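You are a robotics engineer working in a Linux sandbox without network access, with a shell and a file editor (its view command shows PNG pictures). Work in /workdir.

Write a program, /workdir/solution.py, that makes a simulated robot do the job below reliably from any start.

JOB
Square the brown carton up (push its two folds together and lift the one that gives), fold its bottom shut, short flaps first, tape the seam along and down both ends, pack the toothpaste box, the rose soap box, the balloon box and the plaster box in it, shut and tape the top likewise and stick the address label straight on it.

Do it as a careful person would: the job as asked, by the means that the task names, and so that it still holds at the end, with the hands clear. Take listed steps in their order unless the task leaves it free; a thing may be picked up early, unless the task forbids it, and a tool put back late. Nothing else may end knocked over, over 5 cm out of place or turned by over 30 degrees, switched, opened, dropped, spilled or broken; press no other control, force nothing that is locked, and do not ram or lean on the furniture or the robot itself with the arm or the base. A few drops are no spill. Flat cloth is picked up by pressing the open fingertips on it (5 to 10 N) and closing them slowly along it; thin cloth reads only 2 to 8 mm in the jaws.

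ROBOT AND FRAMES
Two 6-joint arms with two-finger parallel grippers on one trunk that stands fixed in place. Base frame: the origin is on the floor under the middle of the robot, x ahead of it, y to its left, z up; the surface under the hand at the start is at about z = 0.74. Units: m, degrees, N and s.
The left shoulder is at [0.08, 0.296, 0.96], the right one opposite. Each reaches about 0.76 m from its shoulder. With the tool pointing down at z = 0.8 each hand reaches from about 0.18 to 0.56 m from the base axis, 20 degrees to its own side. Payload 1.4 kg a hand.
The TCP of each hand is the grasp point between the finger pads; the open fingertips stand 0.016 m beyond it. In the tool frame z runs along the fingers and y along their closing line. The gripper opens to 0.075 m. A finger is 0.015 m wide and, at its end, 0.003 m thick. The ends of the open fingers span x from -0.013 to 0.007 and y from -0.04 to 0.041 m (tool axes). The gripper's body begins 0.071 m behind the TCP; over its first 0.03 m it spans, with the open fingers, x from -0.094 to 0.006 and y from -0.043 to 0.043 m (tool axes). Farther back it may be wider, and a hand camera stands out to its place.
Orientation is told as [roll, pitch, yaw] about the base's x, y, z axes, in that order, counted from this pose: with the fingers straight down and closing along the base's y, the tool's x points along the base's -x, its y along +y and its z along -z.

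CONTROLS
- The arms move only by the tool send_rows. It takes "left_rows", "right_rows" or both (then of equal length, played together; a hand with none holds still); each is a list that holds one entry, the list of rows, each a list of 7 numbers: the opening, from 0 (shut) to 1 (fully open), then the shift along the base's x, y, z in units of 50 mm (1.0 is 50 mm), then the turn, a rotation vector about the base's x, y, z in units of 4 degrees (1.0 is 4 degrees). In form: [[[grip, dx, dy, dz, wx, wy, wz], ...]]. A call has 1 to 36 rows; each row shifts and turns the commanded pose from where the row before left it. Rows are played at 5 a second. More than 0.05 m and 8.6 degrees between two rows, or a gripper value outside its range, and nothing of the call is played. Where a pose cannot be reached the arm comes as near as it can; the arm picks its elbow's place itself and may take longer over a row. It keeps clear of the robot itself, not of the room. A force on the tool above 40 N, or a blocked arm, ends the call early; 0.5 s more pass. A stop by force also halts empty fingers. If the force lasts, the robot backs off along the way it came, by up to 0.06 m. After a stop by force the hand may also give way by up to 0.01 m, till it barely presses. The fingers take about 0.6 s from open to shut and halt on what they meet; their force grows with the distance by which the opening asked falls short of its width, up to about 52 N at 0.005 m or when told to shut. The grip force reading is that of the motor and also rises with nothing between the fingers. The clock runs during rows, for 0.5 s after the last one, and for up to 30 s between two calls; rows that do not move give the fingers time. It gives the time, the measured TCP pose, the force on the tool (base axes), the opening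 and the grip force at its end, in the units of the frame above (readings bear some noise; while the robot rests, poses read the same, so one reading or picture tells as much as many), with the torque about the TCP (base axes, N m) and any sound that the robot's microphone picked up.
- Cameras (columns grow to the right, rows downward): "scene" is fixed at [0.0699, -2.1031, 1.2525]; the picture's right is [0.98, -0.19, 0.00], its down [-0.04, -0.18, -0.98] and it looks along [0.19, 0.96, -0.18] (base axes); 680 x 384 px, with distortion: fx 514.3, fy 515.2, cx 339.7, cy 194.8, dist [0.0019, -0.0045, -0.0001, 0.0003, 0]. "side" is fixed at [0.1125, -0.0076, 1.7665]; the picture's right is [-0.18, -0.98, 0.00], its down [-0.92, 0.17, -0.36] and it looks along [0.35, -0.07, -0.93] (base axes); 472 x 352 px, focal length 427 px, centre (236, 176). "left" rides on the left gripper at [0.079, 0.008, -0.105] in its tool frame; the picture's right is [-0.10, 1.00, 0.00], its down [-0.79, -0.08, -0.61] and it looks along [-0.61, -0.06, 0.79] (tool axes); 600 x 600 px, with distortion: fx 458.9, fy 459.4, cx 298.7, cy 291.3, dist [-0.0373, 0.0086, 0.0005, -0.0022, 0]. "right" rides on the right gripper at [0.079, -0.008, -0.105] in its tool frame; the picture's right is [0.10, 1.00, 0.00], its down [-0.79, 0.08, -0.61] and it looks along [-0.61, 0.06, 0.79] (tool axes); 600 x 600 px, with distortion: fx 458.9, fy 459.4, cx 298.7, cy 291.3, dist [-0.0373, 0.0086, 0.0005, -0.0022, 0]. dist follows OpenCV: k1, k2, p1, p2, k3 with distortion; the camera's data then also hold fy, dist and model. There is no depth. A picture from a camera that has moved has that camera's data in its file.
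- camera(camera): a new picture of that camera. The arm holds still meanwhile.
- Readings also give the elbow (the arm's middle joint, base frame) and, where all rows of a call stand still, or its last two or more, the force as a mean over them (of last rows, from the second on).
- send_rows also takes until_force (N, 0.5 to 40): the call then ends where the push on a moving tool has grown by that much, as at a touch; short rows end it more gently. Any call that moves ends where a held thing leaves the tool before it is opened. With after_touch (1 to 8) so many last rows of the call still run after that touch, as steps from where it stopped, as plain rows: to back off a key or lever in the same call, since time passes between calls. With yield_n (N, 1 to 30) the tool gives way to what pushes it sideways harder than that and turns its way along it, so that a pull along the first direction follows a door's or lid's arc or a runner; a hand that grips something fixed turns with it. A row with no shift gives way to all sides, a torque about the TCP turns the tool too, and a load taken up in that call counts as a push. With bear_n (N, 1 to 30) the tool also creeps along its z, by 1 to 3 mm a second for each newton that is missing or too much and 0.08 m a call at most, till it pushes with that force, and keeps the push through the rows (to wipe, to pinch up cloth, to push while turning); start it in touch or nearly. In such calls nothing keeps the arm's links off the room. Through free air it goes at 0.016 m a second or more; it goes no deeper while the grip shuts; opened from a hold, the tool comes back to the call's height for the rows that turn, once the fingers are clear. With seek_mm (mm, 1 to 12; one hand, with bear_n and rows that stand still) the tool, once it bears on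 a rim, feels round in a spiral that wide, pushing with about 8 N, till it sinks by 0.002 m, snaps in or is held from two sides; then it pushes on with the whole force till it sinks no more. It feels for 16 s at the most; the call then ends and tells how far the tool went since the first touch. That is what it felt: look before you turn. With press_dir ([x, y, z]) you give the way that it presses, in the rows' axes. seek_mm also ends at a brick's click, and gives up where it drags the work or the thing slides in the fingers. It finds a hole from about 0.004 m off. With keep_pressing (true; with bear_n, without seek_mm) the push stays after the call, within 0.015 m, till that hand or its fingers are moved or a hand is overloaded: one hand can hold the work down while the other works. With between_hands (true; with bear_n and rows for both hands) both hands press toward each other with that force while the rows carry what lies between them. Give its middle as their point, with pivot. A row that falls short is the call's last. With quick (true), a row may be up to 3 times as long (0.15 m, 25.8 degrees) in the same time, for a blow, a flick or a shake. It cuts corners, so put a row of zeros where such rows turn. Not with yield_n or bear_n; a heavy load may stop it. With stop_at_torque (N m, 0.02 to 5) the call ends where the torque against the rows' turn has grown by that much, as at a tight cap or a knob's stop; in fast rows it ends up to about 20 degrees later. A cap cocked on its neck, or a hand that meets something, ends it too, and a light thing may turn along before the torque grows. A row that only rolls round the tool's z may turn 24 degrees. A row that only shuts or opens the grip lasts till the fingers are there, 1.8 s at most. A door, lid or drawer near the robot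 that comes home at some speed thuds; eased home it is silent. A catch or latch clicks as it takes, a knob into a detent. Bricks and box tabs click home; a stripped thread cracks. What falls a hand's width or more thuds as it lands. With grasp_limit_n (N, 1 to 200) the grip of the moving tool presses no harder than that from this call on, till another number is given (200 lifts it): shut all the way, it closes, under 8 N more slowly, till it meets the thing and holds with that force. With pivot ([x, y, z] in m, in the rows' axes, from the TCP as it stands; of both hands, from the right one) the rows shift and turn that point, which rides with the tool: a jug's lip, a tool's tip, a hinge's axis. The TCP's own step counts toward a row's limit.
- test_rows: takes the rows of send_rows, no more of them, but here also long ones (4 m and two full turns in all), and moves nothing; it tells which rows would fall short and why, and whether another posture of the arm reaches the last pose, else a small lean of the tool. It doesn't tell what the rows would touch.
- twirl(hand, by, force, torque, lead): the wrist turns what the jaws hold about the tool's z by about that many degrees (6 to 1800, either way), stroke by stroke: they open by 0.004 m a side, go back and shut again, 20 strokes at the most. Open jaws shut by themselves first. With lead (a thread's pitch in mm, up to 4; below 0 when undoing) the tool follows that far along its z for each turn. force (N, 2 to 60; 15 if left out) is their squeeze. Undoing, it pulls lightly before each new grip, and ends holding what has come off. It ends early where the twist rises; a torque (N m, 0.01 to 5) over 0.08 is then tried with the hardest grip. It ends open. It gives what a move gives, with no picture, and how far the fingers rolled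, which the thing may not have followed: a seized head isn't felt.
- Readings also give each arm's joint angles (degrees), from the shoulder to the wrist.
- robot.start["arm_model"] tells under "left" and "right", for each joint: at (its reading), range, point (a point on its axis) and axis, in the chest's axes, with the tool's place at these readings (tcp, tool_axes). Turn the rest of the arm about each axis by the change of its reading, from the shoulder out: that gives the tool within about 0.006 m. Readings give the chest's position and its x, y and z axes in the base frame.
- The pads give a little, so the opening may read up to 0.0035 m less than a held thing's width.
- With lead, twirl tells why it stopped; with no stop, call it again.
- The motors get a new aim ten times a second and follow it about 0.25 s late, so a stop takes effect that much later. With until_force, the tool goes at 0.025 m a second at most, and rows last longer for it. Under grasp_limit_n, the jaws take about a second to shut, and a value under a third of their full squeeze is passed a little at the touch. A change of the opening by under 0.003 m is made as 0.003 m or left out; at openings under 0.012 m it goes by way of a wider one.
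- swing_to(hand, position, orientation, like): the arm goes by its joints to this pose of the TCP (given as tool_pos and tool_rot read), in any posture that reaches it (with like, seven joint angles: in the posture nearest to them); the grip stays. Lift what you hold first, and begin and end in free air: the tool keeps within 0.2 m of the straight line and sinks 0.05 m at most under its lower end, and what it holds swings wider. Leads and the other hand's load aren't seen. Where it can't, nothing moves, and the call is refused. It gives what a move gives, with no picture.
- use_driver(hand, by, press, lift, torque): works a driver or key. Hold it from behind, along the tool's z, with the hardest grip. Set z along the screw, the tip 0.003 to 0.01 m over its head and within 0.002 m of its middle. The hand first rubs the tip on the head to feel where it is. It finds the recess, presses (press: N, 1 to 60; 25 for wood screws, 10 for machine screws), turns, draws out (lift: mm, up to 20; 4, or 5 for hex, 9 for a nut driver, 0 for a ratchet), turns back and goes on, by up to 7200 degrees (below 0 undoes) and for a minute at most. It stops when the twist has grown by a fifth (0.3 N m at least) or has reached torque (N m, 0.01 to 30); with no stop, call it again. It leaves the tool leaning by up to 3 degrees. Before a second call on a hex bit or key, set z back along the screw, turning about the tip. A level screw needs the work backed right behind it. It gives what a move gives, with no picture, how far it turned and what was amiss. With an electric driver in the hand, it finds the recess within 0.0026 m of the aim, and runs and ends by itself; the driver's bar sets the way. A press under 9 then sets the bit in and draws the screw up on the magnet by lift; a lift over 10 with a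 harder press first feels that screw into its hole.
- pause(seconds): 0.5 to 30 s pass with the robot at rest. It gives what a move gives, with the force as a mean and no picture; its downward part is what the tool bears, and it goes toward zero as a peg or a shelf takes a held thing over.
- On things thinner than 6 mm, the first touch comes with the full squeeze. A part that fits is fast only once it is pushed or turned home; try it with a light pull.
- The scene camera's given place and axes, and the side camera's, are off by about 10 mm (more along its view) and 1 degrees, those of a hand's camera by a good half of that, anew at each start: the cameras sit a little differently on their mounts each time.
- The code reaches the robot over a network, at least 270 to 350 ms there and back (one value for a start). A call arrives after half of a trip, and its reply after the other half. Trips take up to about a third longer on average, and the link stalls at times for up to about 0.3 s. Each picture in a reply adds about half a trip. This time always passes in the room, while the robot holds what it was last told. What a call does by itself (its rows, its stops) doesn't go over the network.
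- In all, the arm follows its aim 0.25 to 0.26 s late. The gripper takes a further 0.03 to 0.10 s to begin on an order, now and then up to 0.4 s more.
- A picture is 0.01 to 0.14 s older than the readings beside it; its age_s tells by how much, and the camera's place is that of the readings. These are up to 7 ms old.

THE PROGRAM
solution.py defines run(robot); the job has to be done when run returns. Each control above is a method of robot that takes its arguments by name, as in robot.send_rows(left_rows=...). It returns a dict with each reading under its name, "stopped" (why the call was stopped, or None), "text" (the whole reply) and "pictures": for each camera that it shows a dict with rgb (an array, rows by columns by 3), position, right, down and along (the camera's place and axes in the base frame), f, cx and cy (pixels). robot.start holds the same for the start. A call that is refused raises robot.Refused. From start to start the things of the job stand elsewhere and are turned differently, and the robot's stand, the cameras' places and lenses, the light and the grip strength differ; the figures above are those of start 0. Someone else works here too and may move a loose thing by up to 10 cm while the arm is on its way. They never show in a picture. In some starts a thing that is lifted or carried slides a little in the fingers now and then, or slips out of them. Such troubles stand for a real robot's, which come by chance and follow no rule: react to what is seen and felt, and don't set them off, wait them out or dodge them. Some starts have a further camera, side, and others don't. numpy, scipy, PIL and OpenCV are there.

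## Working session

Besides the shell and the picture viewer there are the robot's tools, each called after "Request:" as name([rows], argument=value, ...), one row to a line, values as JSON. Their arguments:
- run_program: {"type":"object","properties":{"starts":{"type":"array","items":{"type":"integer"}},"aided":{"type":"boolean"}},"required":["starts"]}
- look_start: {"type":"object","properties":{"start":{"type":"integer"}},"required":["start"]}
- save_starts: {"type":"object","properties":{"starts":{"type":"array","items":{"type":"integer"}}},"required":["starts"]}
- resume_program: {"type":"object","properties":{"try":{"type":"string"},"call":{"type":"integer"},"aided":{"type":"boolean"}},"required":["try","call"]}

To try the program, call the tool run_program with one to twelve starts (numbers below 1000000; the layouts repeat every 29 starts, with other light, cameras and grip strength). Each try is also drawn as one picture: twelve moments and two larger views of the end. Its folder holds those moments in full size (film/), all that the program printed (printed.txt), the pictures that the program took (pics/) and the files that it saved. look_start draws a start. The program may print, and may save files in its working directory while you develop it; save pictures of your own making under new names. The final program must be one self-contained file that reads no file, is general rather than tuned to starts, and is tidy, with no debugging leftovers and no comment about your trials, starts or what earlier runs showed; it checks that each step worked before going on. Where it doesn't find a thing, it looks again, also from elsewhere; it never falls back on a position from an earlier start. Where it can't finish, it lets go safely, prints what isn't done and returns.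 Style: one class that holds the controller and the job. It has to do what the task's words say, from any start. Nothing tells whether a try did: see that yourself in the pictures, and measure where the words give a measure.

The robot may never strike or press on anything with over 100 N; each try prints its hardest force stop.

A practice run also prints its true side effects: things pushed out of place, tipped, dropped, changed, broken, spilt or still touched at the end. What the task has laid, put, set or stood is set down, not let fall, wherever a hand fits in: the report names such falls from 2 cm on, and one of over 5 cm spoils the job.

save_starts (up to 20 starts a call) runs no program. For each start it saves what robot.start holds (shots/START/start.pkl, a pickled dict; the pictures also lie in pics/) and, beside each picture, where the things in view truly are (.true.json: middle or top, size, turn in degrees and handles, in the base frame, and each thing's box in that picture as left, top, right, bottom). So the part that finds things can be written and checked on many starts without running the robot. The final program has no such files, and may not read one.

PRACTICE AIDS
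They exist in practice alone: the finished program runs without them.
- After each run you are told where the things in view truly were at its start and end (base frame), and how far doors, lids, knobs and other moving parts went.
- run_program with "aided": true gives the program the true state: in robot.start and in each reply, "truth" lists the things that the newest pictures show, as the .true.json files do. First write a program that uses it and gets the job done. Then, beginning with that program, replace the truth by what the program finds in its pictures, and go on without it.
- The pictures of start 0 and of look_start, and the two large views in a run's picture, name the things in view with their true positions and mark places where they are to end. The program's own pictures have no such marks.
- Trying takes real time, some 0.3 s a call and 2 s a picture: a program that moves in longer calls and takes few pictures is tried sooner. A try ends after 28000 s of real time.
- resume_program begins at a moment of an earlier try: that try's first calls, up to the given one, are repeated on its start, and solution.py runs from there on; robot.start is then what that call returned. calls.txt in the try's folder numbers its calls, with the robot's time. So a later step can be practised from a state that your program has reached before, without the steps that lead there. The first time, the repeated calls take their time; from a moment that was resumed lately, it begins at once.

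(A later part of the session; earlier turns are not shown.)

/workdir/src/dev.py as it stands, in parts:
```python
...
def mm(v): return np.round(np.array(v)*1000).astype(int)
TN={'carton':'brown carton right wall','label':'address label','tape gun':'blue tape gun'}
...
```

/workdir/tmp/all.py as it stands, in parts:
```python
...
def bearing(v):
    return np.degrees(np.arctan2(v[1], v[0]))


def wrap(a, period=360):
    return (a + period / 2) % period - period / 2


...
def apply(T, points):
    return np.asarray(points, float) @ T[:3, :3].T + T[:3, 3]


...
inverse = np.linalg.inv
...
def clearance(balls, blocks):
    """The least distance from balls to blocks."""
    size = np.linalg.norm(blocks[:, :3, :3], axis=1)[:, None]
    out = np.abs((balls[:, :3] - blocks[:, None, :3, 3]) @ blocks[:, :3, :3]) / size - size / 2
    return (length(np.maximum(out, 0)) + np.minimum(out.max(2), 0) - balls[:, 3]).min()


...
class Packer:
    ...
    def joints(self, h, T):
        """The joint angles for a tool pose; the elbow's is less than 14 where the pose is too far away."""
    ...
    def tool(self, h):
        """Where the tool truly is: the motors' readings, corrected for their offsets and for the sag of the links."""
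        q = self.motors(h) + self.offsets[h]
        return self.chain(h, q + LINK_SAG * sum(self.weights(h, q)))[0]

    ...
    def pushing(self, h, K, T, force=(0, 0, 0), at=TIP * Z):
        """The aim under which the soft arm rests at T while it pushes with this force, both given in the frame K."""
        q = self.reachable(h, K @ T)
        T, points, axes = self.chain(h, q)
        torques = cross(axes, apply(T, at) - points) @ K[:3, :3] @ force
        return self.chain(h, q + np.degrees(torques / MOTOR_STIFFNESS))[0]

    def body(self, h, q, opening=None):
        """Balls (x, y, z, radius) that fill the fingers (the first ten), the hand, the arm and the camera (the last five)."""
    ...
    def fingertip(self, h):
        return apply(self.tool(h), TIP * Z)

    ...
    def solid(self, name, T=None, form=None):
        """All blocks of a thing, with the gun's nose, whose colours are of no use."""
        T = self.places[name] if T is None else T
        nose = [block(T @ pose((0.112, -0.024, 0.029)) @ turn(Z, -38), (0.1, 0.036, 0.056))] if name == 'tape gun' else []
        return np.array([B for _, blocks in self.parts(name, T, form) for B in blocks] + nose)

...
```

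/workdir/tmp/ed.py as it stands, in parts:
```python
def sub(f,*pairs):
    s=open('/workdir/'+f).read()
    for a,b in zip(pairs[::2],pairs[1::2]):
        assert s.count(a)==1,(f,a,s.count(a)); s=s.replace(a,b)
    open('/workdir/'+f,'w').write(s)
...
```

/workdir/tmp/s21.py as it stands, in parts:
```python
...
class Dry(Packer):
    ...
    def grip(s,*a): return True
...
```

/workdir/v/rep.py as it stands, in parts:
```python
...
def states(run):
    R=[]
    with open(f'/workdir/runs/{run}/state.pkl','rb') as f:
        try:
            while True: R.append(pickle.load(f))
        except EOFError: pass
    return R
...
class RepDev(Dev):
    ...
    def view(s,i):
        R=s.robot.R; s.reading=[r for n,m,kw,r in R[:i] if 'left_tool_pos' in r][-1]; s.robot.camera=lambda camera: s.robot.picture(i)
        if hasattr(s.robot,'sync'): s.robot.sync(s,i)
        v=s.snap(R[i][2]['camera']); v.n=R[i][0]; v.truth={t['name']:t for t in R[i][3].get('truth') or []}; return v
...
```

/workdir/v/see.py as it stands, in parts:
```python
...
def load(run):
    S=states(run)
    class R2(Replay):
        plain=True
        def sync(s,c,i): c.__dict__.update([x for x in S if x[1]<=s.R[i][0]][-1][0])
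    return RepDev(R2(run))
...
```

```bash
cd /workdir && cat tmp/s20.py; echo ------; cat tmp/s21.py; echo ------; cat v/job.py; echo -----; cat v/sim.py | head -70; cat tmp/ed.py
```

```text
import sys; sys.argv=['x']
exec(open('/workdir/v/nb.py').read())
class R:
    start=pickle.load(open('/workdir/shots/0/start.pkl','rb'))
c=Packer(R()); c.held['right']=SimpleNamespace(name='tape gun',pose=inverse(c.gun_grip('taping')),weight=4.7,width=.022,balls=balls_at(spots(c.solid('tape gun',np.eye(4)),.03,.9),.004)); c.opening['right']=.3
c.pushing=lambda h,K,T,*a:K@T
def arm(h,T,op=None): return c.margin(h,T),c.bulk(h,c.joints(h,T),op)
def rate(x,y,yaw,low):
    c.places['carton']=on_table(x,y,yaw); c.carton=SimpleNamespace(lying=False,shear=0,upper=np.full(4,90),lower=np.full(4,90*low)); chest=np.array(c.furniture)
    first=min(c.margin('right',*[c.gun_hand(*a) for a in ((-.19,.04,-3),(-.16,-.05,-3),(-.07,.012,3),(0,.012,40),(.145,.012,68))]),c.margin('left',c.straddle(-.03,0)[0],c.straddle(-.03,.09)[0]))
    guns={p:[arm('right',c.gun_hand(yy,z,p-l)) for yy,z,l in ((.15,-.008,0),(.16,-.058,10))] for p in (72,76,80,84,88,92)}
    gm={p:min(min(m/500,clearance(b[:-len(c.held['right'].balls)],chest)) for m,b in g) for p,g in guns.items()}
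    best=(-1,)
    for k in grid((0,.03,.06),(20,30,40,50),(30,45,60,75),(0,-20,20)):
        H=[arm('left',c.straddle(k[0],z,0,*k[1:])[0],.5) for z in (0,.04)]; m=min(a[0] for a in H)/500
        if m>best[0]:
            for p,g in guns.items():
                if gm[p]>best[0]:
                    s=min(m,gm[p],*(gap(a[1],b[1]) for a in H for b in g))
                    if s>best[0]: best=(s,p,*k)
    return first,best
for yaw in (-5,3,10,17):
    for x,y in ((.46,-.11),(.49,-.11),(.46,-.14),(.49,-.14),(.46,-.08)):
        print(yaw,x,y,*[f"| {f:.0f} gap {b[0]*1000:.0f} {np.array(b[1:]).round(2).tolist()}" for f,b in (rate(x,y,yaw,l) for l in (0,1))])
------
import sys; sys.argv=['x']
exec(open('/workdir/v/nb.py').read())
class R:
    start=pickle.load(open('/workdir/shots/0/start.pkl','rb'))
class Dry(Packer):
    def play(s,paths,**kw):
        f=sys._getframe(2)
        while f.f_code.co_name in('move','go','roll','set_jaws','grip','travel'): f=f.f_back
        for h,P in paths.items():
            T=P[-1][0]; s.aim[h],s.opening[h]=P[-1]
            for T,_ in P[::2]+P[-1:]:
                if s.margin(h,T)<1.5:
                    a,b=step(s.chain(h,s.reachable(h,T))[0],T); k=(h[0],f.f_lineno-f.f_code.co_firstlineno); s.bad[k]=max(s.bad.get(k,0),round(length(b)+1000*length(a)))
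        return True
    def tool(s,h): return s.aim[h] if h in s.aim else Packer.tool(s,h)
    def travel(s,h,T,opening=None,blocks=None): s.play({h:[(T,s.opening[h] if opening is None else opening)]})
    def grip(s,*a): return True
    def fingertip(s,h): return apply(s.carton_frame(),TOP*Z)
    def cross_arms(s): return 80,(0,40,30,0)
    shift=confirm=wait=see_carton=check_hold=sight_gun=look=retire=lambda *a,**k:None
    def bring(s,**g): [s.travel(h,*v) for h,v in g.items()]
c=Dry(R())
gun=SimpleNamespace(name='tape gun',pose=inverse(c.gun_grip('taping')),weight=4.7,width=.022,balls=balls_at(spots(c.solid('tape gun',np.eye(4)),.03,.9),.004))
def dry(what,x,y,yaw,low):
    c.places['carton']=on_table(x,y,yaw); c.carton=SimpleNamespace(lying=False,shear=0,upper=np.zeros(4),lower=np.full(4,90*low)); c.bad={}
    c.held['right']=gun if what=='tape' else None
    if what=='tape': c.aim['right']=c.gun_hand(-.19,.04,-3); c.aim['left']=c.straddle(-.03,.09)[0]; c.lay_strip()
    else: c.fold_flaps()
    return ' '.join(f'{h}{l}:{v}' for (h,l),v in c.bad.items() if v>2)
if __name__=='__main__':
    for what,P in (('fold',((.46,-.11,10),(.46,-.11,0),(.46,-.13,0),(.44,-.12,0),(.48,-.11,0))),('tape',((.46,-.12,17),(.46,-.12,5),(.46,-.14,5),(.49,-.13,8),(.44,-.13,3)))):
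        for p in P: print(what,p,*['| '+dry(what,*p,l) for l in (0,1)])
------
# whole job offline on the program's own beliefs: prints reach and clearance troubles per step
exec(open('/workdir/v/sim.py').read().split("if __name__")[0])
class JobSim(Sim):
    plain=True
    def watch(s):
        c=s.c
        if not s.belief: return
        B={h:c.bulk(h,s.true(h)) for h in HANDS}; A={h:c.body(h,s.true(h),s.w[h]) for h in HANDS}
        def rec(k,v):
            if v<s.worst.get(k,(1,))[0]: s.worst[k]=(v,s.where())
        rec('arms',gap(A['left'],A['right'])-.008); rec('loads',gap(B['left'],B['right']))
        for h in HANDS:
            rec(h[0]+'-self',c.elbow_room(h,A[h]))
            rec(h[0]+'-furn',clearance(B[h],np.array(c.furniture)))
            rec(h[0]+'-table',(A[h][4:,2]-A[h][4:,3]).min()-TABLE)
            for n in c.places:
                if n=='carton' or n==c.busy: continue
                rec(h[0]+'-'+n[:5],clearance(B[h],c.solid(n)))
            if 'carton' in c.places and c.carton.shear<80 and c.what[:4] not in ('squa','stan','turn','fold'): rec(h[0]+'-carton',clearance(A[h][6:],c.solid('carton'))+.002)
    def where(s):
        f=sys._getframe(); o=[]
        while f:
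            if f.f_code.co_name not in ('where','watch','rec','send_rows','play','move','go','<module>','job','<lambda>','<dictcomp>','<listcomp>','pushing','bring','<genexpr>'): o.append(f'{f.f_code.co_name}:{f.f_lineno}')
            f=f.f_back
        return '<'.join(o[:2])
    def extra(s):
        c=s.c; o=[]
        for h,held in c.held.items():
            if held: T=Packer.chain(c,h,s.true(h))[0]@held.pose; o+=[('white',[block(T,LABEL)])] if held.name=='label' else c.parts(held.name,T)
        return o
class JobDev(SimDev):
    busy=None; what=''; quick=True
    def grip(s,h,width,force): s.play({h:[(s.aim[h],width/JAW)]}); return True
    def holds(s,h): return s.held[h] is not None
    def feel(s,h,T,force):
        T=raised(T,max(0,TABLE+.001-apply(T,TIP*Z)[2])); s.go(h,T,speed=.01); return 0
    def take(s,name,*a): s.busy=name; return super().take(name,*a)
    def put(s,h,*a):
        s.busy=s.held[h].name; super().put(h,*a); s.busy=None
    def pushing(s,h,K,T,force=(0,0,0),at=TIP*Z): return K@T
    def play(s,paths,**kw):
        r=s.robot
        for h,P in paths.items():
            for T,_ in P:
                d,a=map(length,step(s.chain(h,s.reachable(h,T))[0],T)); v=-max(d,a/1000)
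                if r.belief and v<min(-.003,r.worst.get(h[0]+'-reach',(1,))[0]): r.worst[h[0]+'-reach']=(v,r.where())
        return Packer.play(s,paths,**kw)
    def spot(s,*a): return True if s.quick else super().spot(*a)
    def still_there(s,*a): return True if s.quick else super().still_there(*a)
    def confirm(s,*a): return None if s.quick else super().confirm(*a)
    def gauge(s,*a): return None if s.quick else super().gauge(*a)
    def note(s,*a): pass
def start(k,err=0):
    r=JobSim(k,err=err); c=JobDev(r); r.worst={}
    for h in HANDS: c.offsets[h]=r.off[h].copy(); c.mounts[h]=r.mnt[h]; c.rebase(h); c.lens[h]=LENSES[h]
    c.places=dict(r.P); c.table=SimpleNamespace(near=r.tab.near,far=.8,right=r.tab.right,left=r.tab.left)
    c.furniture+=[block(pose((x,y,TABLE))@turn(Y,15),(.2,.1,.29),(.1,0,.145)) for x,y in r.feet]
    for h in HANDS: c.travel(h,c.chain(h,np.array(SURVEY[-1],float))[0])
    r.belief=True; return r,c
def job(k,err=0,only=None):
    r,c=start(k,err); t0=time.process_time(); out=[]
    for what,act in c.steps()[1:]:
        r.worst={}; c.what=what; t=time.process_time(); c.busy='label' if 'label' in what else None
        try: act()
        except RuntimeError as e:
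            if 'not in the' not in str(e): out.append(f'  {what}: FAIL {e} '+'<'.join(f'{f.name}:{f.lineno}' for f in traceback.extract_tb(e.__traceback__)[:0:-1][:4])); break
            if 'pack' in what: c.places.pop(what[9:],None)
            out.append(f'  {what}: {e}') if 'label' in what else None
        bad=[f'{a} {v*1000:.0f} {w}' for a,(v,w) in r.worst.items() if v<0]
        if bad: out.append(f'  {what[:14]}: '+'; '.join(bad))
    print(k,'near %.2f cpu %.0f calls %d pics %d t %.0f'%(c.table.near,time.process_time()-t0,r.n,r.pics,r.rows/5),*out,sep='\n' if out else '',flush=True); return r,c
if __name__=='__main__':
    for k in map(int,sys.argv[1:]): job(k)
-----
# offline stand-in robot: perfect tracking, flat-colour renderer; after the survey it draws the program's own belief
exec(open('/workdir/v/nb.py').read()); exec(open('/workdir/src/dev.py').read())
LAY2=pickle.load(open('/workdir/tmp/lay2.pkl','rb'))
RGB={'green':(150,172,152),'brown':(190,148,98),'teal':(40,150,150),'pink':(215,120,155),'yellow':(200,170,50),'blue':(70,120,200),'orange':(200,120,35),'white':(225,220,212),'black':(22,28,38),'dark':(45,45,45)}
FACES=[np.roll([[-.5,-.5,s],[.5,-.5,s],[.5,.5,s],[-.5,.5,s]],k,1) for k in range(3) for s in (-.5,.5)]
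LENSES={h:lens_of(h) for h in HANDS}
NOM=Packer(FakeRobot)
class Sim:
    plain=True; Refused=RuntimeError
    def __init__(s,k,seed=0,err=1):
        st=pickle.load(open(f'/workdir/shots/{k}/start.pkl','rb')); rng=np.random.default_rng(seed+100*k); P,tab,feet=LAY2[k]
        s.P=dict(P); s.n=0; s.truth={}; s.fresh=[]; s.c=None; s.belief=False; s.rows=0; s.pics=0
        s.tab=SimpleNamespace(near=min(np.median(feet[[1,2,3,9,10,11,12],0])-.49,.37),left=tab.left,right=tab.left-1.18); s.feet=feet
        s.q={h:np.delete(st[h+'_joint angles'],2).astype(float) for h in HANDS}; s.cmd={h:Packer.nominal(h,s.q[h])[0] for h in HANDS}; s.w={h:1. for h in HANDS}
        s.off={h:err*rng.normal(0,[.7,.7,.7,2,2,2]) for h in HANDS}; s.mnt={h:pose(err*rng.normal(0,[.004,.004,.008]),spun(err*rng.normal(0,.45,3))) for h in HANDS}
        s.start=s.reply(); s.start['clock']=0
        s.back=[block(pose((min(x,s.tab.near+.49),y,TABLE))@turn(Y,25 if 3<=i<=7 else 0),(.15,.095,.28 if 3<=i<=7 else .05),(.075,0,.14 if 3<=i<=7 else .025)) for i,(x,y) in enumerate(feet)]
    def reply(s):
        r=dict(stopped=None,text='heard: rip',clock=s.rows/5)
        for h in HANDS:
            T=Packer.nominal(h,s.q[h])[0]; r.update({h+'_tool_pos':T[:3,3],h+'_tool_rot':Rotation.from_matrix(T[:3,:3]*(-1,1,-1)).as_euler('xyz',degrees=True),h+'_force':[0,0,0],h+'_gripper_width':JAW*s.w[h],h+'_joint angles':np.insert(s.q[h],2,0),h+'_finger_force':0})
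        return r
    def true(s,h):
        q=s.q[h]+s.off[h]; return q+LINK_SAG*sum(s.c.weights(h,q))
    def send_rows(s,**kw):
        s.n+=1; n=len(next(v for k,v in kw.items() if k.endswith('_rows'))[0]); s.rows+=n; worst=1
        for i in range(n):
            for h in HANDS:
                if h+'_rows' in kw:
                    r=np.array(kw[h+'_rows'][0][i]); s.w[h]=r[0]; s.cmd[h]=pose(s.cmd[h][:3,3]+.05*r[1:4],spun(4*r[4:])@s.cmd[h][:3,:3]); s.q[h]=NOM.joints(h,s.cmd[h])
                    s.q[h]+=np.degrees(s.c.weights(h,s.q[h])[1]/MOTOR_STIFFNESS)
            s.watch()
        return s.reply()
    def watch(s): pass
    def pause(s,seconds): return s.reply()
    def camera(s,camera):
        h=camera; s.n+=1; s.pics+=1
        if h not in HANDS: return {}
        L=LENSES[h]; K=Packer.nominal(h,s.true(h))[0]@L.mount@s.mnt[h]; Ki=inverse(K); c=s.c; t=s.tab
        im=np.full((600,600,3),(140,135,130),np.uint8)
        def poly(P,col):
            Q=[]
            for a,b in zip(P,np.roll(P,-1,0)):
                if a[2]>.02: Q.append(a)
                if (a[2]>.02)!=(b[2]>.02): Q.append(a+(b-a)*(.02-a[2])/(b[2]-a[2]))
            if len(Q)>2: Q=np.array(Q); cv2.fillPoly(im,[np.round((Q[:,:2]/Q[:,2:]*L.f+L.centre)*8).astype(np.int32)],col,cv2.LINE_8,3)
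        poly(apply(Ki,[[t.near,t.right,TABLE],[t.near+.7,t.right,TABLE],[t.near+.7,t.left,TABLE],[t.near,t.left,TABLE]]),RGB['green'])
        P=c.places if s.belief else s.P; parts=[p for n in P for p in c.parts(n,P[n])]+[('white',s.back)]+s.extra(); F=[]
        for col,blocks in parts:
            for B in Ki@np.array(blocks):
                eye=inverse(B)[:3,3]
                F+=[(length(apply(B,f).mean(0))-.05*(col=='white'),apply(B,f),RGB[col]) for f in FACES if f.mean(0)@eye>.25]
        for d,Pf,col in sorted(F,key=lambda f:-f[0]): poly(Pf,col)
        o=c.other(h)
        for b in moved(Ki,c.body(o,s.true(o))):
            if b[2]>.06: cv2.circle(im,tuple(int(v) for v in b[:2]/b[2]*L.f+L.centre),int(b[3]/b[2]*459),RGB['dark'],-1)
        im[L.dark]=RGB['dark']; G=Packer.nominal(h,s.q[h])[0]@L.mount; s.last=im
        return dict(pictures={h:dict(rgb=im,position=G[:3,3],right=G[:3,0],down=G[:3,1],along=G[:3,2],f=L.f[0],fy=L.f[1],cx=L.centre[0],cy=L.centre[1],dist=np.zeros(5))})
    def extra(s): return []
class SimDev(Dev):
    def __init__(s,robot): robot.c=s; s.held={h:None for h in HANDS}; super().__init__(robot)
    def save(s): pass
    def true_place(s,name): return s.robot.P.get(name)
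if __name__=='__main__':
    for k in map(int,sys.argv[1:]):
        r=Sim(k); c=SimDev(r); t=time.process_time(); c.survey()
        print(k,'cpu %.0f'%(time.process_time()-t),r.n,mm(list(vars(c.table).values())),[c.offsets[h]-r.off[h] for h in HANDS],*[n[:4]+c.err(n) for n in c.places])
def sub(f,*pairs):
    s=open('/workdir/'+f).read()
    for a,b in zip(pairs[::2],pairs[1::2]):
        assert s.count(a)==1,(f,a,s.count(a)); s=s.replace(a,b)
    open('/workdir/'+f,'w').write(s)
def between(f,a,b,new):
    s=open('/workdir/'+f).read(); i=s.index(a); j=s.index(b,i) if b else len(s); open('/workdir/'+f,'w').write(s[:i]+new+s[j:])
```

```bash
cd /workdir && python3 - <<'E'
exec(open('tmp/ed.py').read())
sub('tmp/s21.py',"    def grip(s,*a): return True\n","    def grip(s,*a): return True\n    def pushing(s,h,K,T,*a): return K@T\n",
"(('fold',((.46,-.11,10),(.46,-.11,0),(.46,-.13,0),(.44,-.12,0),(.48,-.11,0))),('tape',((.46,-.12,17),(.46,-.12,5),(.46,-.14,5),(.49,-.13,8),(.44,-.13,3))))",
"(('fold',((.46,-.11,10),(.46,-.11,0),(.46,-.11,-5),(.46,-.13,-3),(.44,-.12,-3),(.48,-.11,-3),(.48,-.13,-3),(.42,-.05,0))),('tape',((.46,-.12,17),(.46,-.12,10),(.46,-.12,5),(.46,-.14,5),(.48,-.12,5),(.49,-.13,8),(.49,-.14,3),(.44,-.13,3),(.47,-.12,0))))")
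E
time python3 tmp/s21.py
```

```text
fold (0.46, -0.11, 10) |  | 
fold (0.46, -0.11, 0) |  | 
fold (0.46, -0.11, -5) | l42:6 l46:4 r48:3 r49:3 r50:3 | r48:3 r49:3 r50:3
fold (0.46, -0.13, -3) | l42:4 | 
fold (0.44, -0.12, -3) |  | 
fold (0.48, -0.11, -3) | l42:7 l46:5 | 
fold (0.48, -0.13, -3) | l42:7 l46:6 l58:3 | 
fold (0.42, -0.05, 0) | r48:9 r49:9 r50:8 | r48:9 r49:9 r50:8
tape (0.46, -0.12, 17) | l13:7 l14:3 | 
tape (0.46, -0.12, 10) | l13:8 l14:5 | 
tape (0.46, -0.12, 5) | l13:9 l14:6 | 
tape (0.46, -0.14, 5) | l13:12 l14:9 l25:5 | l13:4
tape (0.48, -0.12, 5) | l13:13 l14:10 l25:5 l32:3 l39:3 r41:4 | l13:4
tape (0.49, -0.13, 8) | l13:15 l14:12 l25:8 l32:5 l33:4 l39:5 | l13:7 l14:4
tape (0.49, -0.14, 3) | l13:18 l14:15 l25:11 l32:7 l33:6 l39:7 r41:3 | l13:10 l14:7 l25:5
tape (0.44, -0.13, 3) | l13:8 l14:5 | 
tape (0.47, -0.12, 0) | l13:12 l14:9 l25:5 r41:10 | l13:4 r30:3 r41:3
real	0m6.709s
user	0m5.622s
sys	0m0.221s
```

```bash
cd /workdir && cat sh.py | head -20; sed -n 1,40p runs/080_start22/log.txt | cut -c1-170; echo ....; grep -n "== 5" -A22 runs/080_start22/log.txt | cut -c1-170
```

```text
#!/usr/bin/env python3
# ./sh.py NNN : terse log of all starts of a run
import sys,glob,re
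for d in sorted(glob.glob(f'/workdir/runs/{sys.argv[1]}*')):
    try: L=open(d+'/log.txt').read().split('\n')
    except OSError: print('---',d,'no log'); continue
    print('---',d.split('/')[-1],end=' '); snd=''
    for l in L:
        if l.startswith('=='): print((f'[{snd}]' if snd else '')+re.sub(r'== (\d+) .* (#\d+).*',r'\1\2',l),end=' '); snd=''
        elif ' roll ' in l: m=l.split(' true')[0]; snd+=''.join(w[0] for w in re.findall('rip|snap|thud',m)) + '.'
        elif ' tape left' in l or ' tape right' in l: print('T'+str(min(map(int,re.findall(r'-?\d+',l.split('[')[1])))),end=' ')
        elif re.search(r'Trying|STOP|>> |Error|<\w+:\d|crash|gave up|^done|label \[.*\] -?\d\.\d\d\d|straight',l): print('\n   ',l.strip()[:170],end=' ')
    print()
== 0 find the things #0 t0
  cal 2890 [array([ 0.8, -0.1,  0.4, -4.8,  0.1,  1.5]), array([-0.4,  0.1,  0.1,  2.8,  1.4, -1.8])]
   [ 300  800 -710  500] cart tape toot rose ball plas labe
== 1 make room #32 t83
Trying to make room: the balloon box cannot be gripped.
     take:925<take_box:964<stow:1071<make_room:1049<guarded:1691 #77
Trying to make room: the balloon box cannot be gripped.
     take:925<take_box:964<stow:1071<make_room:1049<guarded:1691 #129
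Trying to make room: the balloon box cannot be gripped.
     take:925<take_box:964<stow:1071<make_room:1049<guarded:1691 #182
   #236 tape gun [ 527 -449] 9 err [-7 -8]-0.9 sd 0.5 0.2 n 130 ev 0.97
   #239 tape gun [ 528 -450] 9 err [-6 -9]-1.0 sd 0.7 0.2 n 38 ev 0.95
   #239 confirm tape gun 0.95 38 [0 0] -0.1
== 2 square the carton up #249 t484
   #253 carton [499 -97] -1 err [93 -7]89.1 sd 0.3 0.1 n 328 ev 1.00
     form 88 [0 0 0 0] bbf:0 btf:0 fbf:0 lbf:0 rbf:-0 rtf:-0 rw:2
   #265 carton [454 -92] 1 err [ 1 -8]-1.0 sd 0.2 0.1 n 485 ev 1.00
     form 88 [0 0 0 0] bbf:0 fbf:0 ftf:0 lbf:0 ltf:0 rbf:-0 rw:2
   #269 carton [449 -94] 2 err [ -5 -10]-0.2 sd 0.6 0.2 n 74 ev 0.99
   #269 confirm carton 0.99 74 [-5 -2] 0.9
   #275 closed in l tip[437 117 741] F[-1 11  9] w0 r tip[ 445 -292  742] F[ 0 -6  0] w0 
   #276 squeezed l tip[437 113 742] F[-3 27 10] w0 r tip[ 443 -286  743] F[ -2 -23   1] w0 
   #277 rise l tip[438 118 742] F[0 9 7] w0 r tip[ 445 -261  839] F[-2 -6  2] w0 rw:37
   #284 over l tip[442 117 900] F[ 0  0 -1] w0 r tip[ 443 -147  848] F[ 0 -2  3] w0 rw:135
   #291 carton [ 455 -125] 1 err [-2 -8]-0.6 sd 0.3 0.1 n 397 ev 1.00
     form -1 [0 2 2 0] bbf:0 btf:0 lbf:0 rbf:-0 rtf:-0 rw:91
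== 3 stand it on end #291 t584
   #295 carton [ 456 -125] 0 err [-2 -8]-0.9 sd 0.3 0.1 n 458 ev 1.00
     form -1 [ 1  0  0 -1] bbf:0 btf:0 lbf:0 ltf:-0 rbf:-0 rtf:-0 rw:91
   #298 carton [ 456 -132] 1 err [ -2 -15]-0.4 sd 8.2 0.6 n 61 ev 1.00
   #298 confirm carton 0.99 0 [ 0 -7] 0.4
   #301 stood l tip[546 -45 991] F[-3  1  2] w3 r tip[ 345 -429 1046] F[-1  1 -1] w75 bbf:-2 btf:0 fbf:0 i:[469 -99 928]y-79tNone lbf:0 ltf:0 rbf:-0
   !! #303 reach left -12 [ 539   14 1043] [ 18  60  14  71  37 -39]
== 4 fold the bottom shut #304 t619
   #308 carton [ 464 -106] 9 err [ 1 -8]-1.3 sd 0.3 0.1 n 376 ev 1.00
     form 0 [-1  0  1 -1] bbf:-2 fbf:0 lbf:0 ltf:0 rbf:-0 rtf:-0 rw:89
   #312 carton [ 463 -106] 9 err [ 0 -8]-0.9 sd 1.2 0.1 n 246 ev 1.00
   #312 confirm carton 1.00 246 [-1 -1] 0.3
   #314 shorts l tip[482 -22 893] F[ 0 -1  3] w0 r tip[ 508 -180  893] F[0 2 2] w0 bbf:-2 fbf:0 lbf:131 ltf:0 rbf:129 rtf:-0
   #319 bridge l tip[480 -32 913] F[ 0 -1  1] w0 r tip[448 -56 914] F[ 1 -1  2] w0 bbf:-2 fbf:0 ftf:1 lbf:108 ltf:0 rbf:104
....
46:== 5 tape the bottom #336 t702
47-   #340 carton [ 471 -112] 16 err [ 2 -7]-1.0 sd 0.3 0.2 n 315 ev 1.00
48-     form -2 [49 82 52 85] bbf:49 fbf:52 ftf:1 lbf:88 ltf:0 rbf:89 rw:91
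49-   #342 tape gun [ 363 -558] 39 err [-7 -6]-1.6 sd 0.5 0.5 n 98 ev 0.87
50-   #345 tape gun [ 364 -560] 40 err [-6 -8]-0.9 sd 0.4 0.3 n 21 ev 1.00
51-   #345 confirm tape gun 1.00 21 [ 0 -2] 0.7
52-   #352 carton [ 464 -122] 15 err [ -5 -17]-1.8 sd 0.9 0.6 n 78 ev 0.99
53-   #352 confirm carton 0.94 78 [ -7 -10] -0.8
54-Trying to tape the bottom: the carton has been moved.
55-     sight_gun:1339<tape_seam:1419<guarded:1691<<lambda>:1699 #352
56-   !! #355 reach left -12 [ 472 -122 1055] [ 41  57  14  63  69 -24]
57-   #368 carton [ 470 -113] 16 err [ 1 -8]-0.5 sd 0.2 0.2 n 429 ev 1.00
58-     form -2 [49 83 52 84] bbf:49 fbf:52 ftf:1 lbf:88 ltf:0 rbf:89 rtf:-0 rw:91
59-   #370 tape gun [ 365 -559] 39 err [-6 -8]-0.9 sd 0.3 0.4 n 127 ev 0.90
60-   #373 tape gun [ 365 -559] 40 err [-6 -8]-0.5 sd 0.4 0.4 n 18 ev 1.00
61-   #373 confirm tape gun 1.00 18 [0 0] 0.4
62-   #380 carton [ 462 -128] 15 err [ -7 -23]-2.0 sd 0.9 0.5 n 79 ev 0.98
63-   #380 confirm carton 0.92 79 [ -7 -15] -1.4
64-Trying to tape the bottom: the carton has been moved.
65-     sight_gun:1339<tape_seam:1419<guarded:1691<<lambda>:1699 #380
66-   !! #383 reach left -12 [ 471 -123 1055] [ 41  57  14  63  70 -23]
67-   #396 carton [ 470 -113] 16 err [ 1 -8]-1.0 sd 0.2 0.1 n 471 ev 1.00
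68-     form -2 [49 78 52 78] bbf:49 fbf:52 ftf:1 lbf:88 ltf:0 rbf:89 rw:91
```

```bash
cd /workdir && cat src/p1.py; cat v/see.py; cat tmp/rd.py
```

```text
# -------------------------------------------------------------------- pictures

CUBE_EDGES = [np.roll([[a, b, -0.5], [a, b, 0.5]], k, 1) for k in range(3) for a in (-0.5, 0.5) for b in (-0.5, 0.5)]
RAYS = grid(*2 * [np.linspace(-0.63, 0.63, 70)], [1])


def chroma(rgb):
    logs = np.log(rgb + 4)
    return logs[..., ::2] - logs[..., 1:2]


def develop(picture):
    """A picture with a mask for each colour; the green table sets its white balance."""
    rgb = cv2.GaussianBlur(np.asarray(picture['rgb'], np.float32), (0, 0), 0.7)
    c, light = chroma(cv2.GaussianBlur(rgb, (0, 0), 0.8)), rgb.max(-1)
    table = c[(np.abs(c.sum(-1) + 0.26) < 0.13) & (np.abs(c[..., 0] - c[..., 1]) < 0.16) & (light > 90)]
    c -= (np.median(table[::7], 0) if len(table) > 8000 else (-0.1, -0.12)) + np.array([0.12, 0.08])
    hue, strength = np.degrees(np.arctan2(c[..., 1], c[..., 0])), length(c)
    masks = {name: (np.abs(wrap(hue - mid)) < spread) & (low < strength) & (strength < high)
             & (light > (150 if name == 'white' else 55)) for name, (mid, spread, low, high) in COLOURS.items()}
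    shade = (np.abs(hue + 72) < 8) & (strength > 0.5) & (55 < light) & (light < 110)
    masks.update(brown=masks['brown'] | shade, yellow=masks['yellow'] & ~shade)
    masks['dark'] = (light < 55) | (light < 95) & (strength < 0.45) & ~(masks['green'] & (light > 70))
    axes = Rotation.from_matrix(np.column_stack([picture[k] for k in ('right', 'down', 'along')])).as_matrix()
    return SimpleNamespace(rgb=rgb, masks=masks, camera=pose(picture['position'], axes),
                           f=np.array([picture['f'], picture.get('fy', picture['f'])]),
                           centre=np.array([picture['cx'], picture['cy']]), dist=picture.get('dist', np.zeros(5)))


def project(view, points):
    """Pixels of points given in the camera's frame; outside the picture for points that it cannot show."""
    xy = points[..., :2] / np.maximum(points[..., 2:], 1e-3)
    x, y = xy[..., :1], xy[..., 1:]
    r2, (k1, k2, p1, p2, k3) = x * x + y * y, view.dist
    bent = xy * (1 + r2 * (k1 + r2 * (k2 + r2 * k3)) + 2 * (p1 * y + p2 * x)) + r2 * (p2, p1)
    return np.where(r2 < 1.2, bent * view.f + view.centre, -99).astype(np.float32)


def sample(image, pixels, outside=0):
    """The image at a table of pixels."""
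    return cv2.remap(image.astype(np.float32, copy=False), pixels, None, cv2.INTER_LINEAR, borderValue=(outside,) * 3)


def unclear(view, colour):
    """Where a picture does not tell whether a thing of this colour ends: on the dark robot and on the thing's other parts."""
    masks, others = view.masks, {'brown': 'dark', 'orange': 'blue', 'white': 'robot'}
    return masks['robot' if colour in ('white', 'black') else 'dark'] | masks[others.get(colour, 'white')]


def evidence(view, colour, points):
    """For a table of points in the base frame: 1 where the picture shows the colour, -1 where it shows the bare table."""
    return sample(1.0 * view.masks[colour] - view.masks['green'], project(view, apply(inverse(view.camera), points)))


def covered(view, blocks):
    """The part of a picture that these blocks take up, generously."""
    cover = np.zeros(view.rgb.shape[:2], np.uint8)
    for B in inverse(view.camera) @ blocks:
        pixels = project(view, spots([B], 0.02))
        pixels = pixels[(pixels != -99).all(1)].astype(np.int32)
        if len(pixels):
            cv2.fillConvexPoly(cover, cv2.convexHull(pixels), 1)
    return cv2.dilate(cover, np.ones((9, 9))) > 0


def without(view, blocks):
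    """A view in which these blocks count as dark, so that their colours are not taken for another thing's."""
    cover = covered(view, blocks)
    masks = {name: mask | cover if name == 'dark' else mask & ~cover for name, mask in view.masks.items()}
    return changed(view, masks=masks)


def hidden(rays, blocks, reach=np.inf):
    """Which rays from the origin meet a block within `reach` times their length."""
    into = inverse(blocks)
    along = np.einsum('kij,nj->nki', into[:, :3, :3], rays) + 1e-12
    ends = (np.array([-0.5, 0.5])[:, None, None, None] - into[:, :3, 3]) / along
    return (np.maximum(ends.min(0).max(-1), 0) < np.minimum(ends.max(0).min(-1), reach)).any(1)


def placed(blocks, index, places):
    return np.einsum('nij,nj->ni', blocks[index, :3, :3], places) + blocks[index, :3, 3]


def edges(view, blocks, colour, radius):
    """Matches the outline of blocks (in the camera's frame) with the border of a colour, within `radius` pixels.

    Returns for each match the block, the place on it, and the normal of the plane of sight that it should lie in.
    """
    outline = []
    for i, (B, eye) in enumerate(zip(blocks, inverse(blocks)[:, :3, 3])):
        for ends in CUBE_EDGES:
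            if (ends.sum(0) * eye > 0.5).sum() == 1:
                a, b = apply(B, ends)
                normal, n = unit(cross(a, b)), int(length(b - a) / 0.006 + 0.4)
                normal *= -np.sign(normal @ B[:3, 3])
                outline += [(i, *(ends[0] + (k + 0.5) / n * (ends[1] - ends[0])), *normal) for k in range(n)]
    outline = np.reshape(outline, (-1, 7))
    rays = placed(blocks, outline[:, 0].astype(int), outline[:, 1:4])
    rays /= length(rays)[:, None]
    keep = (project(view, rays) > 0).all(1) & ~hidden(rays + 2 * outline[:, 4:] / view.f[0], blocks)
    index, places, out, rays = outline[keep, 0].astype(int), outline[keep, 1:4], outline[keep, 4:], rays[keep]
    if not keep.any():
        return index, places, out
    steps = np.arange(-radius - 4, radius + 5)
    pixels = project(view, rays[:, None] + steps[:, None] * out[:, None] / view.f[0])
    own, other = sample(view.masks[colour], pixels), 1 - sample(view.masks[colour] | unclear(view, colour), pixels, 1)
    border = np.min([own[:, :-8], own[:, 1:-7], other[:, 7:-1], other[:, 8:]], 0) > 0.7
    first, rows = np.argmin(np.where(border, np.abs(steps[4:-4]), 1e3), 1), np.arange(len(index))[:, None]
    middle = np.clip(first + own[rows, first[:, None] + np.arange(9)].sum(1).astype(int), 3, len(steps) - 4)
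    across = sample(view.rgb, pixels)[rows, middle[:, None] + np.arange(-3, 4)]
    across -= across[:, -1:]
    share = np.einsum('nkc,nc->nk', across, across[:, 0]) / (length(across[:, :1]) ** 2 + 1e-6)
    offset, keep = steps[middle] - 3.5 + np.clip(share, 0, 1).sum(1), border.any(1)
    return index[keep], places[keep], (out - offset[:, None] / view.f[0] * rays)[keep]


def fit(views, model, spread, radii, start=()):
    """Fits model(x), which gives the cameras' poses and a list of (colour, blocks), to the colour borders in the views.

    x is expected within `spread` of zero; `start` is a guess at its first entries. Returns x, its uncertainty and the
    number of matches that agree with it.
    """
    spread = np.asarray(spread, float)
    x, nudges = np.r_[start, np.zeros(len(spread) - len(start))] / spread, 1e-3 * np.eye(len(spread))

    def misses(x):
        cameras, parts = model(x * spread)
        cameras, rows = inverse(cameras), [np.zeros(0)]
        for i, j, (index, places, normals) in matches:
            points = apply(cameras[i], placed(parts[j][1], index, places))
            rows.append(views[i].f[0] * (points * normals).sum(1) / length(points))
        return np.concatenate(rows)

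    for radius in radii:
        cameras, parts = model(x * spread)
        matches = [(i, j, edges(view, inverse(cameras[i]) @ blocks, colour, radius))
                   for i, view in enumerate(views) for j, (colour, blocks) in enumerate(parts)]
        matches = [match for match in matches if len(match[2][0])]
        miss, change, scale = misses(x), np.zeros(len(x)), radius / 4
        slopes = np.column_stack([(misses(x + nudge) - miss) / 1e-3 for nudge in nudges])
        for _ in range(8):
            weights = 1 / (scale ** 2 + (miss + slopes @ change) ** 2) / 9
            doubt = inverse(slopes.T * weights @ slopes + np.eye(len(x)))
            change = -doubt @ (slopes.T * weights @ miss + x)
        x += change
    return x * spread, np.sqrt(np.diag(doubt)) * spread, (np.abs(miss + slopes @ change) < 1.5).sum()


# python3 v/see.py RUN n... : hand pictures of those calls, with the belief drawn in and the colour classes
exec(open('/workdir/v/rep.py').read())
def load(run):
    S=states(run)
    class R2(Replay):
        plain=True
        def sync(s,c,i): c.__dict__.update([x for x in S if x[1]<=s.R[i][0]][-1][0])
    return RepDev(R2(run))
if __name__=='__main__':
    c=load(sys.argv[1]); ims=[]; ns=[int(a) for a in sys.argv[2:] if a.isdigit()]; cl='c' in sys.argv
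    for i,x in enumerate(c.robot.R):
        if x[1]=='camera' and x[0] in ns:
            if x[2]['camera'] in HANDS:
                v=c.view(i); items=[c.solid(n) for n in c.places]+[c.solid(k.name,c.tool(h)@k.pose) for h,k in c.held.items() if k and k.name!='label']
                ims+=[draw(v,items)]+[classes(v)]*cl
            else:
                im=c.robot.picture(i)['pictures'][x[2]['camera']]['rgb']; s=max(im.shape); ims.append(np.pad(im,((0,s-im.shape[0]),(0,s-im.shape[1]),(0,0))))
    sheet(ims,min(len(ims),4 if len(ims)!=6 else 3),500 if len(ims)<4 else 380)
import pickle,sys,numpy as np
np.set_printoptions(suppress=True,linewidth=200,precision=1)
def recs(run):
    with open(f'/workdir/runs/{run}/replies.pkl','rb') as f:
        try:
            while True: yield pickle.load(f)
        except EOFError: pass
if __name__=='__main__':
    a,b=map(int,sys.argv[2:4])
    for n,name,kw,r in recs(sys.argv[1]):
        if a<=n<=b and 'left_force' in r:
            print(n,name,{k:(len(v[0]) if k.endswith('rows') else v) for k,v in kw.items()},*[f"{h[0]} {np.round(np.array(r[h+'_tool_pos'])*1000).astype(int)} {np.array(r[h+'_tool_rot'])} F{np.round(r[h+'_force']).astype(int)} w{r[h+'_gripper_width']*1000:.0f}" for h in ('left','right')],(r['stopped'] or '')[:30])
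```

```bash
cd /workdir && python3 v/see.py 080_start22 35 42 352 380 && python3 tmp/rd.py 080_start22 33 50 | cut -c1-230
```

```text
33 send_rows {'right_rows': 19} l [ 328  364 1009] [ 25.4  53.3 158.4] F[ 0 -1  0] w75 r [ 340 -421 1072] [  3.6 -48.8 -27.5] F[ 0 -1  0] w75 
34 send_rows {'left_rows': 27} l [466 255 836] [ -3.5   2.5 -59.3] F[-1 -1  0] w70 r [ 340 -421 1072] [  3.6 -48.7 -27.5] F[0 0 0] w75 
36 send_rows {'left_rows': 1} l [467 258 816] [ -3.4   2.4 -59.3] F[0 0 1] w70 r [ 340 -421 1071] [  3.6 -48.7 -27.5] F[0 0 0] w75 
37 send_rows {'left_rows': 10, 'until_force': 10} l [464 259 788] [ -3.6   2.9 -59.4] F[ 0 -1  0] w70 r [ 340 -421 1071] [  3.6 -48.7 -27.5] F[0 0 0] w75 stopped in row 10 (left hand):
38 send_rows {'left_rows': 4, 'until_force': 10} l [464 259 788] [ -3.7   3.3 -59.6] F[ 0 -1  0] w70 r [ 340 -421 1071] [  3.6 -48.7 -27.5] F[0 0 0] w75 stopped in row 4 (left hand): 
39 send_rows {'left_rows': 2} l [464 260 787] [ -3.5   3.1 -59.9] F[-2  0  0] w70 r [ 340 -421 1071] [  3.6 -48.7 -27.5] F[0 0 0] w75 
40 send_rows {'left_rows': 2} l [470 258 832] [ -2.6   1.4 -60.1] F[-1  0  0] w70 r [ 340 -421 1071] [  3.6 -48.7 -27.5] F[0 0 0] w75 
41 send_rows {'left_rows': 2} l [470 259 832] [ -2.5   1.4 -60. ] F[-1 -1  0] w70 r [ 340 -421 1071] [  3.6 -48.7 -27.5] F[0 0 0] w75 
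43 send_rows {'left_rows': 1} l [470 259 814] [ -2.4   1.4 -60. ] F[-1  1  1] w70 r [ 340 -421 1071] [  3.6 -48.7 -27.5] F[ 0 -1  1] w75 
44 send_rows {'left_rows': 10, 'until_force': 10} l [468 259 789] [ -2.9   1.9 -59.9] F[-2  0  1] w70 r [ 340 -421 1071] [  3.6 -48.7 -27.5] F[-1 -1  0] w75 stopped in row 9 (left hand): 
45 send_rows {'left_rows': 4, 'until_force': 10} l [466 260 788] [ -3.    2.5 -59.7] F[ 0 -1  0] w70 r [ 340 -421 1071] [  3.6 -48.7 -27.5] F[0 0 1] w75 stopped in row 4 (left hand): 
46 send_rows {'left_rows': 4, 'until_force': 10} l [464 260 788] [ -3.5   3.1 -59.6] F[-1  0  2] w70 r [ 340 -421 1071] [  3.6 -48.7 -27.5] F[0 0 0] w75 stopped in row 4 (left hand): 
47 send_rows {'left_rows': 2} l [464 260 788] [ -3.5   3.1 -59.6] F[0 0 0] w70 r [ 340 -421 1071] [  3.6 -48.7 -27.5] F[ 0 -1  0] w75 
48 send_rows {'left_rows': 2} l [467 259 832] [ -3.2   2.1 -59.5] F[-1 -1 -1] w70 r [ 340 -421 1071] [  3.6 -48.7 -27.5] F[0 0 0] w75 
49 send_rows {'left_rows': 2} l [467 259 832] [ -3.1   2.1 -59.5] F[ 1  0 -1] w70 r [ 340 -421 1071] [  3.6 -48.7 -27.5] F[ 1 -1  1] w75 
```

View /workdir/tmp/m.png

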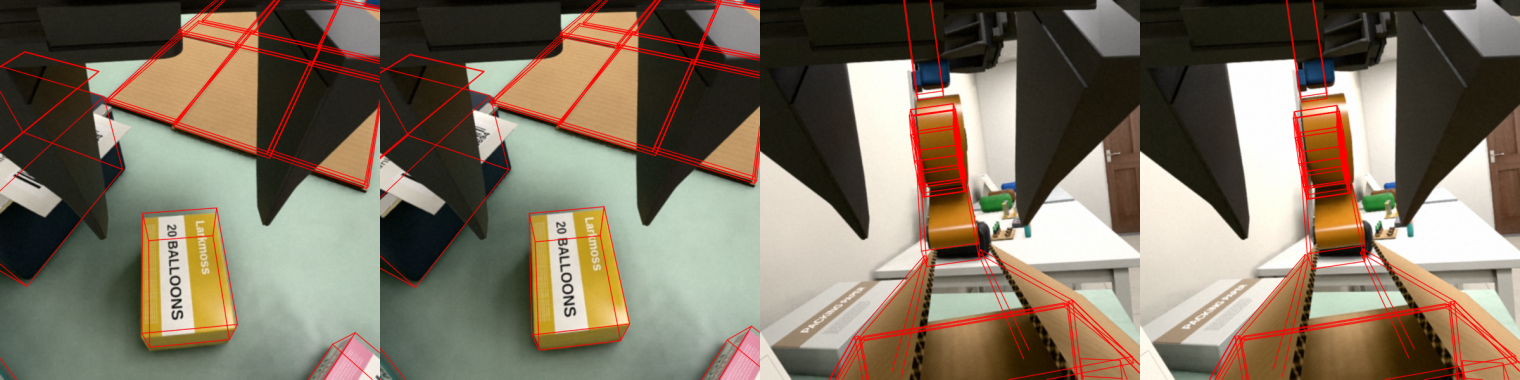

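```bash
cd /workdir && cat > tmp/q1.py <<'E'
exec(open('/workdir/v/see.py').read().split("if __name__")[0])
c=load('080_start22'); R=c.robot.R
for i,x in enumerate(R):
    if x[0] in (35,42) and x[1]=='camera':
        c.view(i); 
        for t in x[3]['truth']:
            if any(k in t['name'] for k in ('balloon','label','feeder')): print(t['name'],mm(t.get('centre',t.get('top'))),t.get('yaw'),t.get('size'))
    if x[0] in (37,38,45): 
        c.robot.sync(c,i); c.reading=x[3]; T=c.tool('left'); P=c.places['balloon box']; print('belief',mm(P[:2,3]),bearing(P[:,0]),'tip',mm(c.fingertip('left')),'in box',mm(apply(inverse(P),c.fingertip('left'))),np.round(T[:3,:3].T,2).tolist(), x[3]['stopped'][:200])
        b=c.body('left',c.joints('left',T),.93); print('label',mm(c.places['label'][:2,3]),mm(clearance(b,c.solid('label'))),[ (n,mm(clearance(b,c.solid(n)))) for n in c.places])
E
python3 tmp/q1.py; grep -n "def states" -A8 v/rep.py | head -12
```

```text
balloon box [464 255 758] 122.0 [0.072, 0.048, 0.036]
address label [585 240 815] -90.0 [0.076, 0.114, 0.0]
label feeder [611 240 777] -90.0 [0.12, 0.118, 0.075]
belief [469 250] 120.97681180357024 tip [466 250 771] in box [ 1  2 31] [[-0.52, 0.85, 0.01], [0.85, 0.52, -0.01], [-0.01, 0.0, -1.0]] stopped in row 10 (left hand): the force on the tool changed by as much as was asked; the commanded pose now lies on the row's line, as far along as the tool got
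label [625 211] 18 [('carton', np.int64(95)), ('tape gun', np.int64(535)), ('toothpaste box', np.int64(71)), ('rose soap box', np.int64(58)), ('balloon box', np.int64(5)), ('plaster box', np.int64(492)), ('label', np.int64(18))]
belief [469 250] 120.97681180357024 tip [466 251 771] in box [ 2  3 31] [[-0.52, 0.86, 0.02], [0.86, 0.52, -0.01], [-0.02, 0.01, -1.0]] stopped in row 4 (left hand): the force on the tool changed by as much as was asked; the commanded pose now lies on the row's line, as far along as the tool got
label [625 211] 18 [('carton', np.int64(95)), ('tape gun', np.int64(536)), ('toothpaste box', np.int64(70)), ('rose soap box', np.int64(57)), ('balloon box', np.int64(5)), ('plaster box', np.int64(493)), ('label', np.int64(18))]
balloon box [464 255 758] 122.0 [0.072, 0.048, 0.036]
address label [585 240 815] -90.0 [0.076, 0.114, 0.0]
label feeder [611 240 777] -90.0 [0.12, 0.118, 0.075]
belief [469 251] 121.12714829262667 tip [468 252 771] in box [ 2  0 31] [[-0.52, 0.86, 0.0], [0.86, 0.52, 0.0], [0.0, 0.0, -1.0]] stopped in row 4 (left hand): the force on the tool changed by as much as was asked; the commanded pose now lies on the row's line, as far along as the tool got
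label [625 211] 19 [('carton', np.int64(97)), ('tape gun', np.int64(537)), ('toothpaste box', np.int64(69)), ('rose soap box', np.int64(58)), ('balloon box', np.int64(7)), ('plaster box', np.int64(494)), ('label', np.int64(19))]
10:def states(run):
11-    R=[]
12-    with open(f'/workdir/runs/{run}/state.pkl','rb') as f:
13-        try:
14-            while True: R.append(pickle.load(f))
15-        except EOFError: pass
16-    return R
17-class Replay:
18-    plain=True; Refused=RuntimeError
```

```bash
cd /workdir && cat tmp/r1.py; sed -n 17,60p v/rep.py; for k in 0 6 8 13 22 26; do python3 - <<E
exec(open('/workdir/v/see.py').read().split("if __name__")[0])
S=states('080_start$k'); st=[s for s in S if s[0]['stage']==1][0]
print($k,*[f"{n[:4]}{mm(T[:2,3]-st[2][TN.get(n,n)]['centre'][:2])}{wrap(bearing(T[:,0])-st[2][TN.get(n,n)]['yaw']-90*(n=='label'),180):.0f}" for n,T in st[0]['places'].items() if n!='carton' and TN.get(n,n) in st[2]])
E
done
```

```text
exec(open('/workdir/v/rep.py').read())
run=sys.argv[1]
c=RepDev(Replay(run)); c.verbose=len(sys.argv)>2; V=c.all_views(); print(len(V)); it=iter(V)
c.travel=lambda *a,**k: True; c.snap=lambda h: next(it); c.find=lambda n,*a: print('find',n)
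c.survey(); print(vars(c.table),[c.offsets[h] for h in HANDS]); print(*[n[:4]+c.err(n) for n in c.places])


class Replay:
    plain=True; Refused=RuntimeError
    def __init__(s,run):
        s.run=run; s.R=records(run); s.start=s.R[0][3]; s.n=0; s.truth={}; s.fresh=[]; s.files=sorted(glob.glob(f'/workdir/runs/{run}/pics/*.png'))
        for n,m,kw,r in s.R:
            for t in r.get('truth') or []: s.truth.setdefault(t['name'],t)
        s.fresh=list(s.truth)
    def picture(s,i):
        n,m,kw,r=s.R[i]; h=kw['camera']; r=dict(r); k=1-sum(1 for x in s.R[i:] if x[1]=='camera')
        fs=[f for f in s.files if not f.split('/')[-1].startswith('000_')]
        r['pictures']={h:dict(r['pictures'][h],rgb=np.array(Image.open(fs[k-1]).convert('RGB')))}; assert h in fs[k-1],(fs[k-1],h)
        return r
class RepDev(Dev):
    def __init__(s,robot): s.held={h:None for h in HANDS}; super().__init__(robot)
    def save(s): pass
    def view(s,i):
        R=s.robot.R; s.reading=[r for n,m,kw,r in R[:i] if 'left_tool_pos' in r][-1]; s.robot.camera=lambda camera: s.robot.picture(i)
        if hasattr(s.robot,'sync'): s.robot.sync(s,i)
        v=s.snap(R[i][2]['camera']); v.n=R[i][0]; v.truth={t['name']:t for t in R[i][3].get('truth') or []}; return v
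    def all_views(s): return [s.view(i) for i,x in enumerate(s.robot.R) if x[1]=='camera' and x[2]['camera'] in HANDS]
def sheet(ims,cols,size,name='/workdir/tmp/m.png'):
    ims=[cv2.resize(np.ascontiguousarray(i),(size,size*i.shape[0]//i.shape[1]),interpolation=cv2.INTER_AREA) for i in ims]; ims+=[ims[0]*0]*(-len(ims)%cols)
    Image.fromarray(np.vstack([np.hstack(ims[i:i+cols]) for i in range(0,len(ims),cols)])).save(name)
PAL={'green':(100,200,100),'white':(255,255,255),'dark':(0,0,0),'brown':(150,100,50),'orange':(255,128,0),'teal':(0,160,160),'pink':(255,100,180),'yellow':(255,255,0),'blue':(0,0,255),'black':(200,0,200)}
def classes(v):
    im=np.full(v.rgb.shape,128,np.uint8)
    for k,col in PAL.items(): im[v.masks[k]]=col
    return im[::-1,::-1]
0 tape[6 6]1 labe[-1  9]1 toot[-3  7]1 rose[-3  7]1 ball[-3  7]0 plas[4 7]1
6 labe[-3  6]0 rose[-3  5]0 plas[-1  4]0 tape[-1  5]0 ball[-4  6]0 toot[-4  6]-0
8 tape[1 0]-0 labe[0 1]-0 toot[0 0]0 rose[0 0]0 ball[-1  1]-0 plas[ 1 -1]-1
13 tape[2 5]-0 labe[-1  6]0 toot[-2  4]-0 rose[-2  4]-0 ball[-3  5]0 plas[2 3]1
22 tape[-6 -8]-1 toot[  6 -10]-1 rose[ 5 -5]-1 ball[ 5 -7]-1 plas[-5 -7]-1 labe[ 40 -29]-89
26 tape[3 4]1 labe[-2  5]0 toot[-2  3]0 rose[-2  4]1 ball[-2  4]-0 plas[3 2]0
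```

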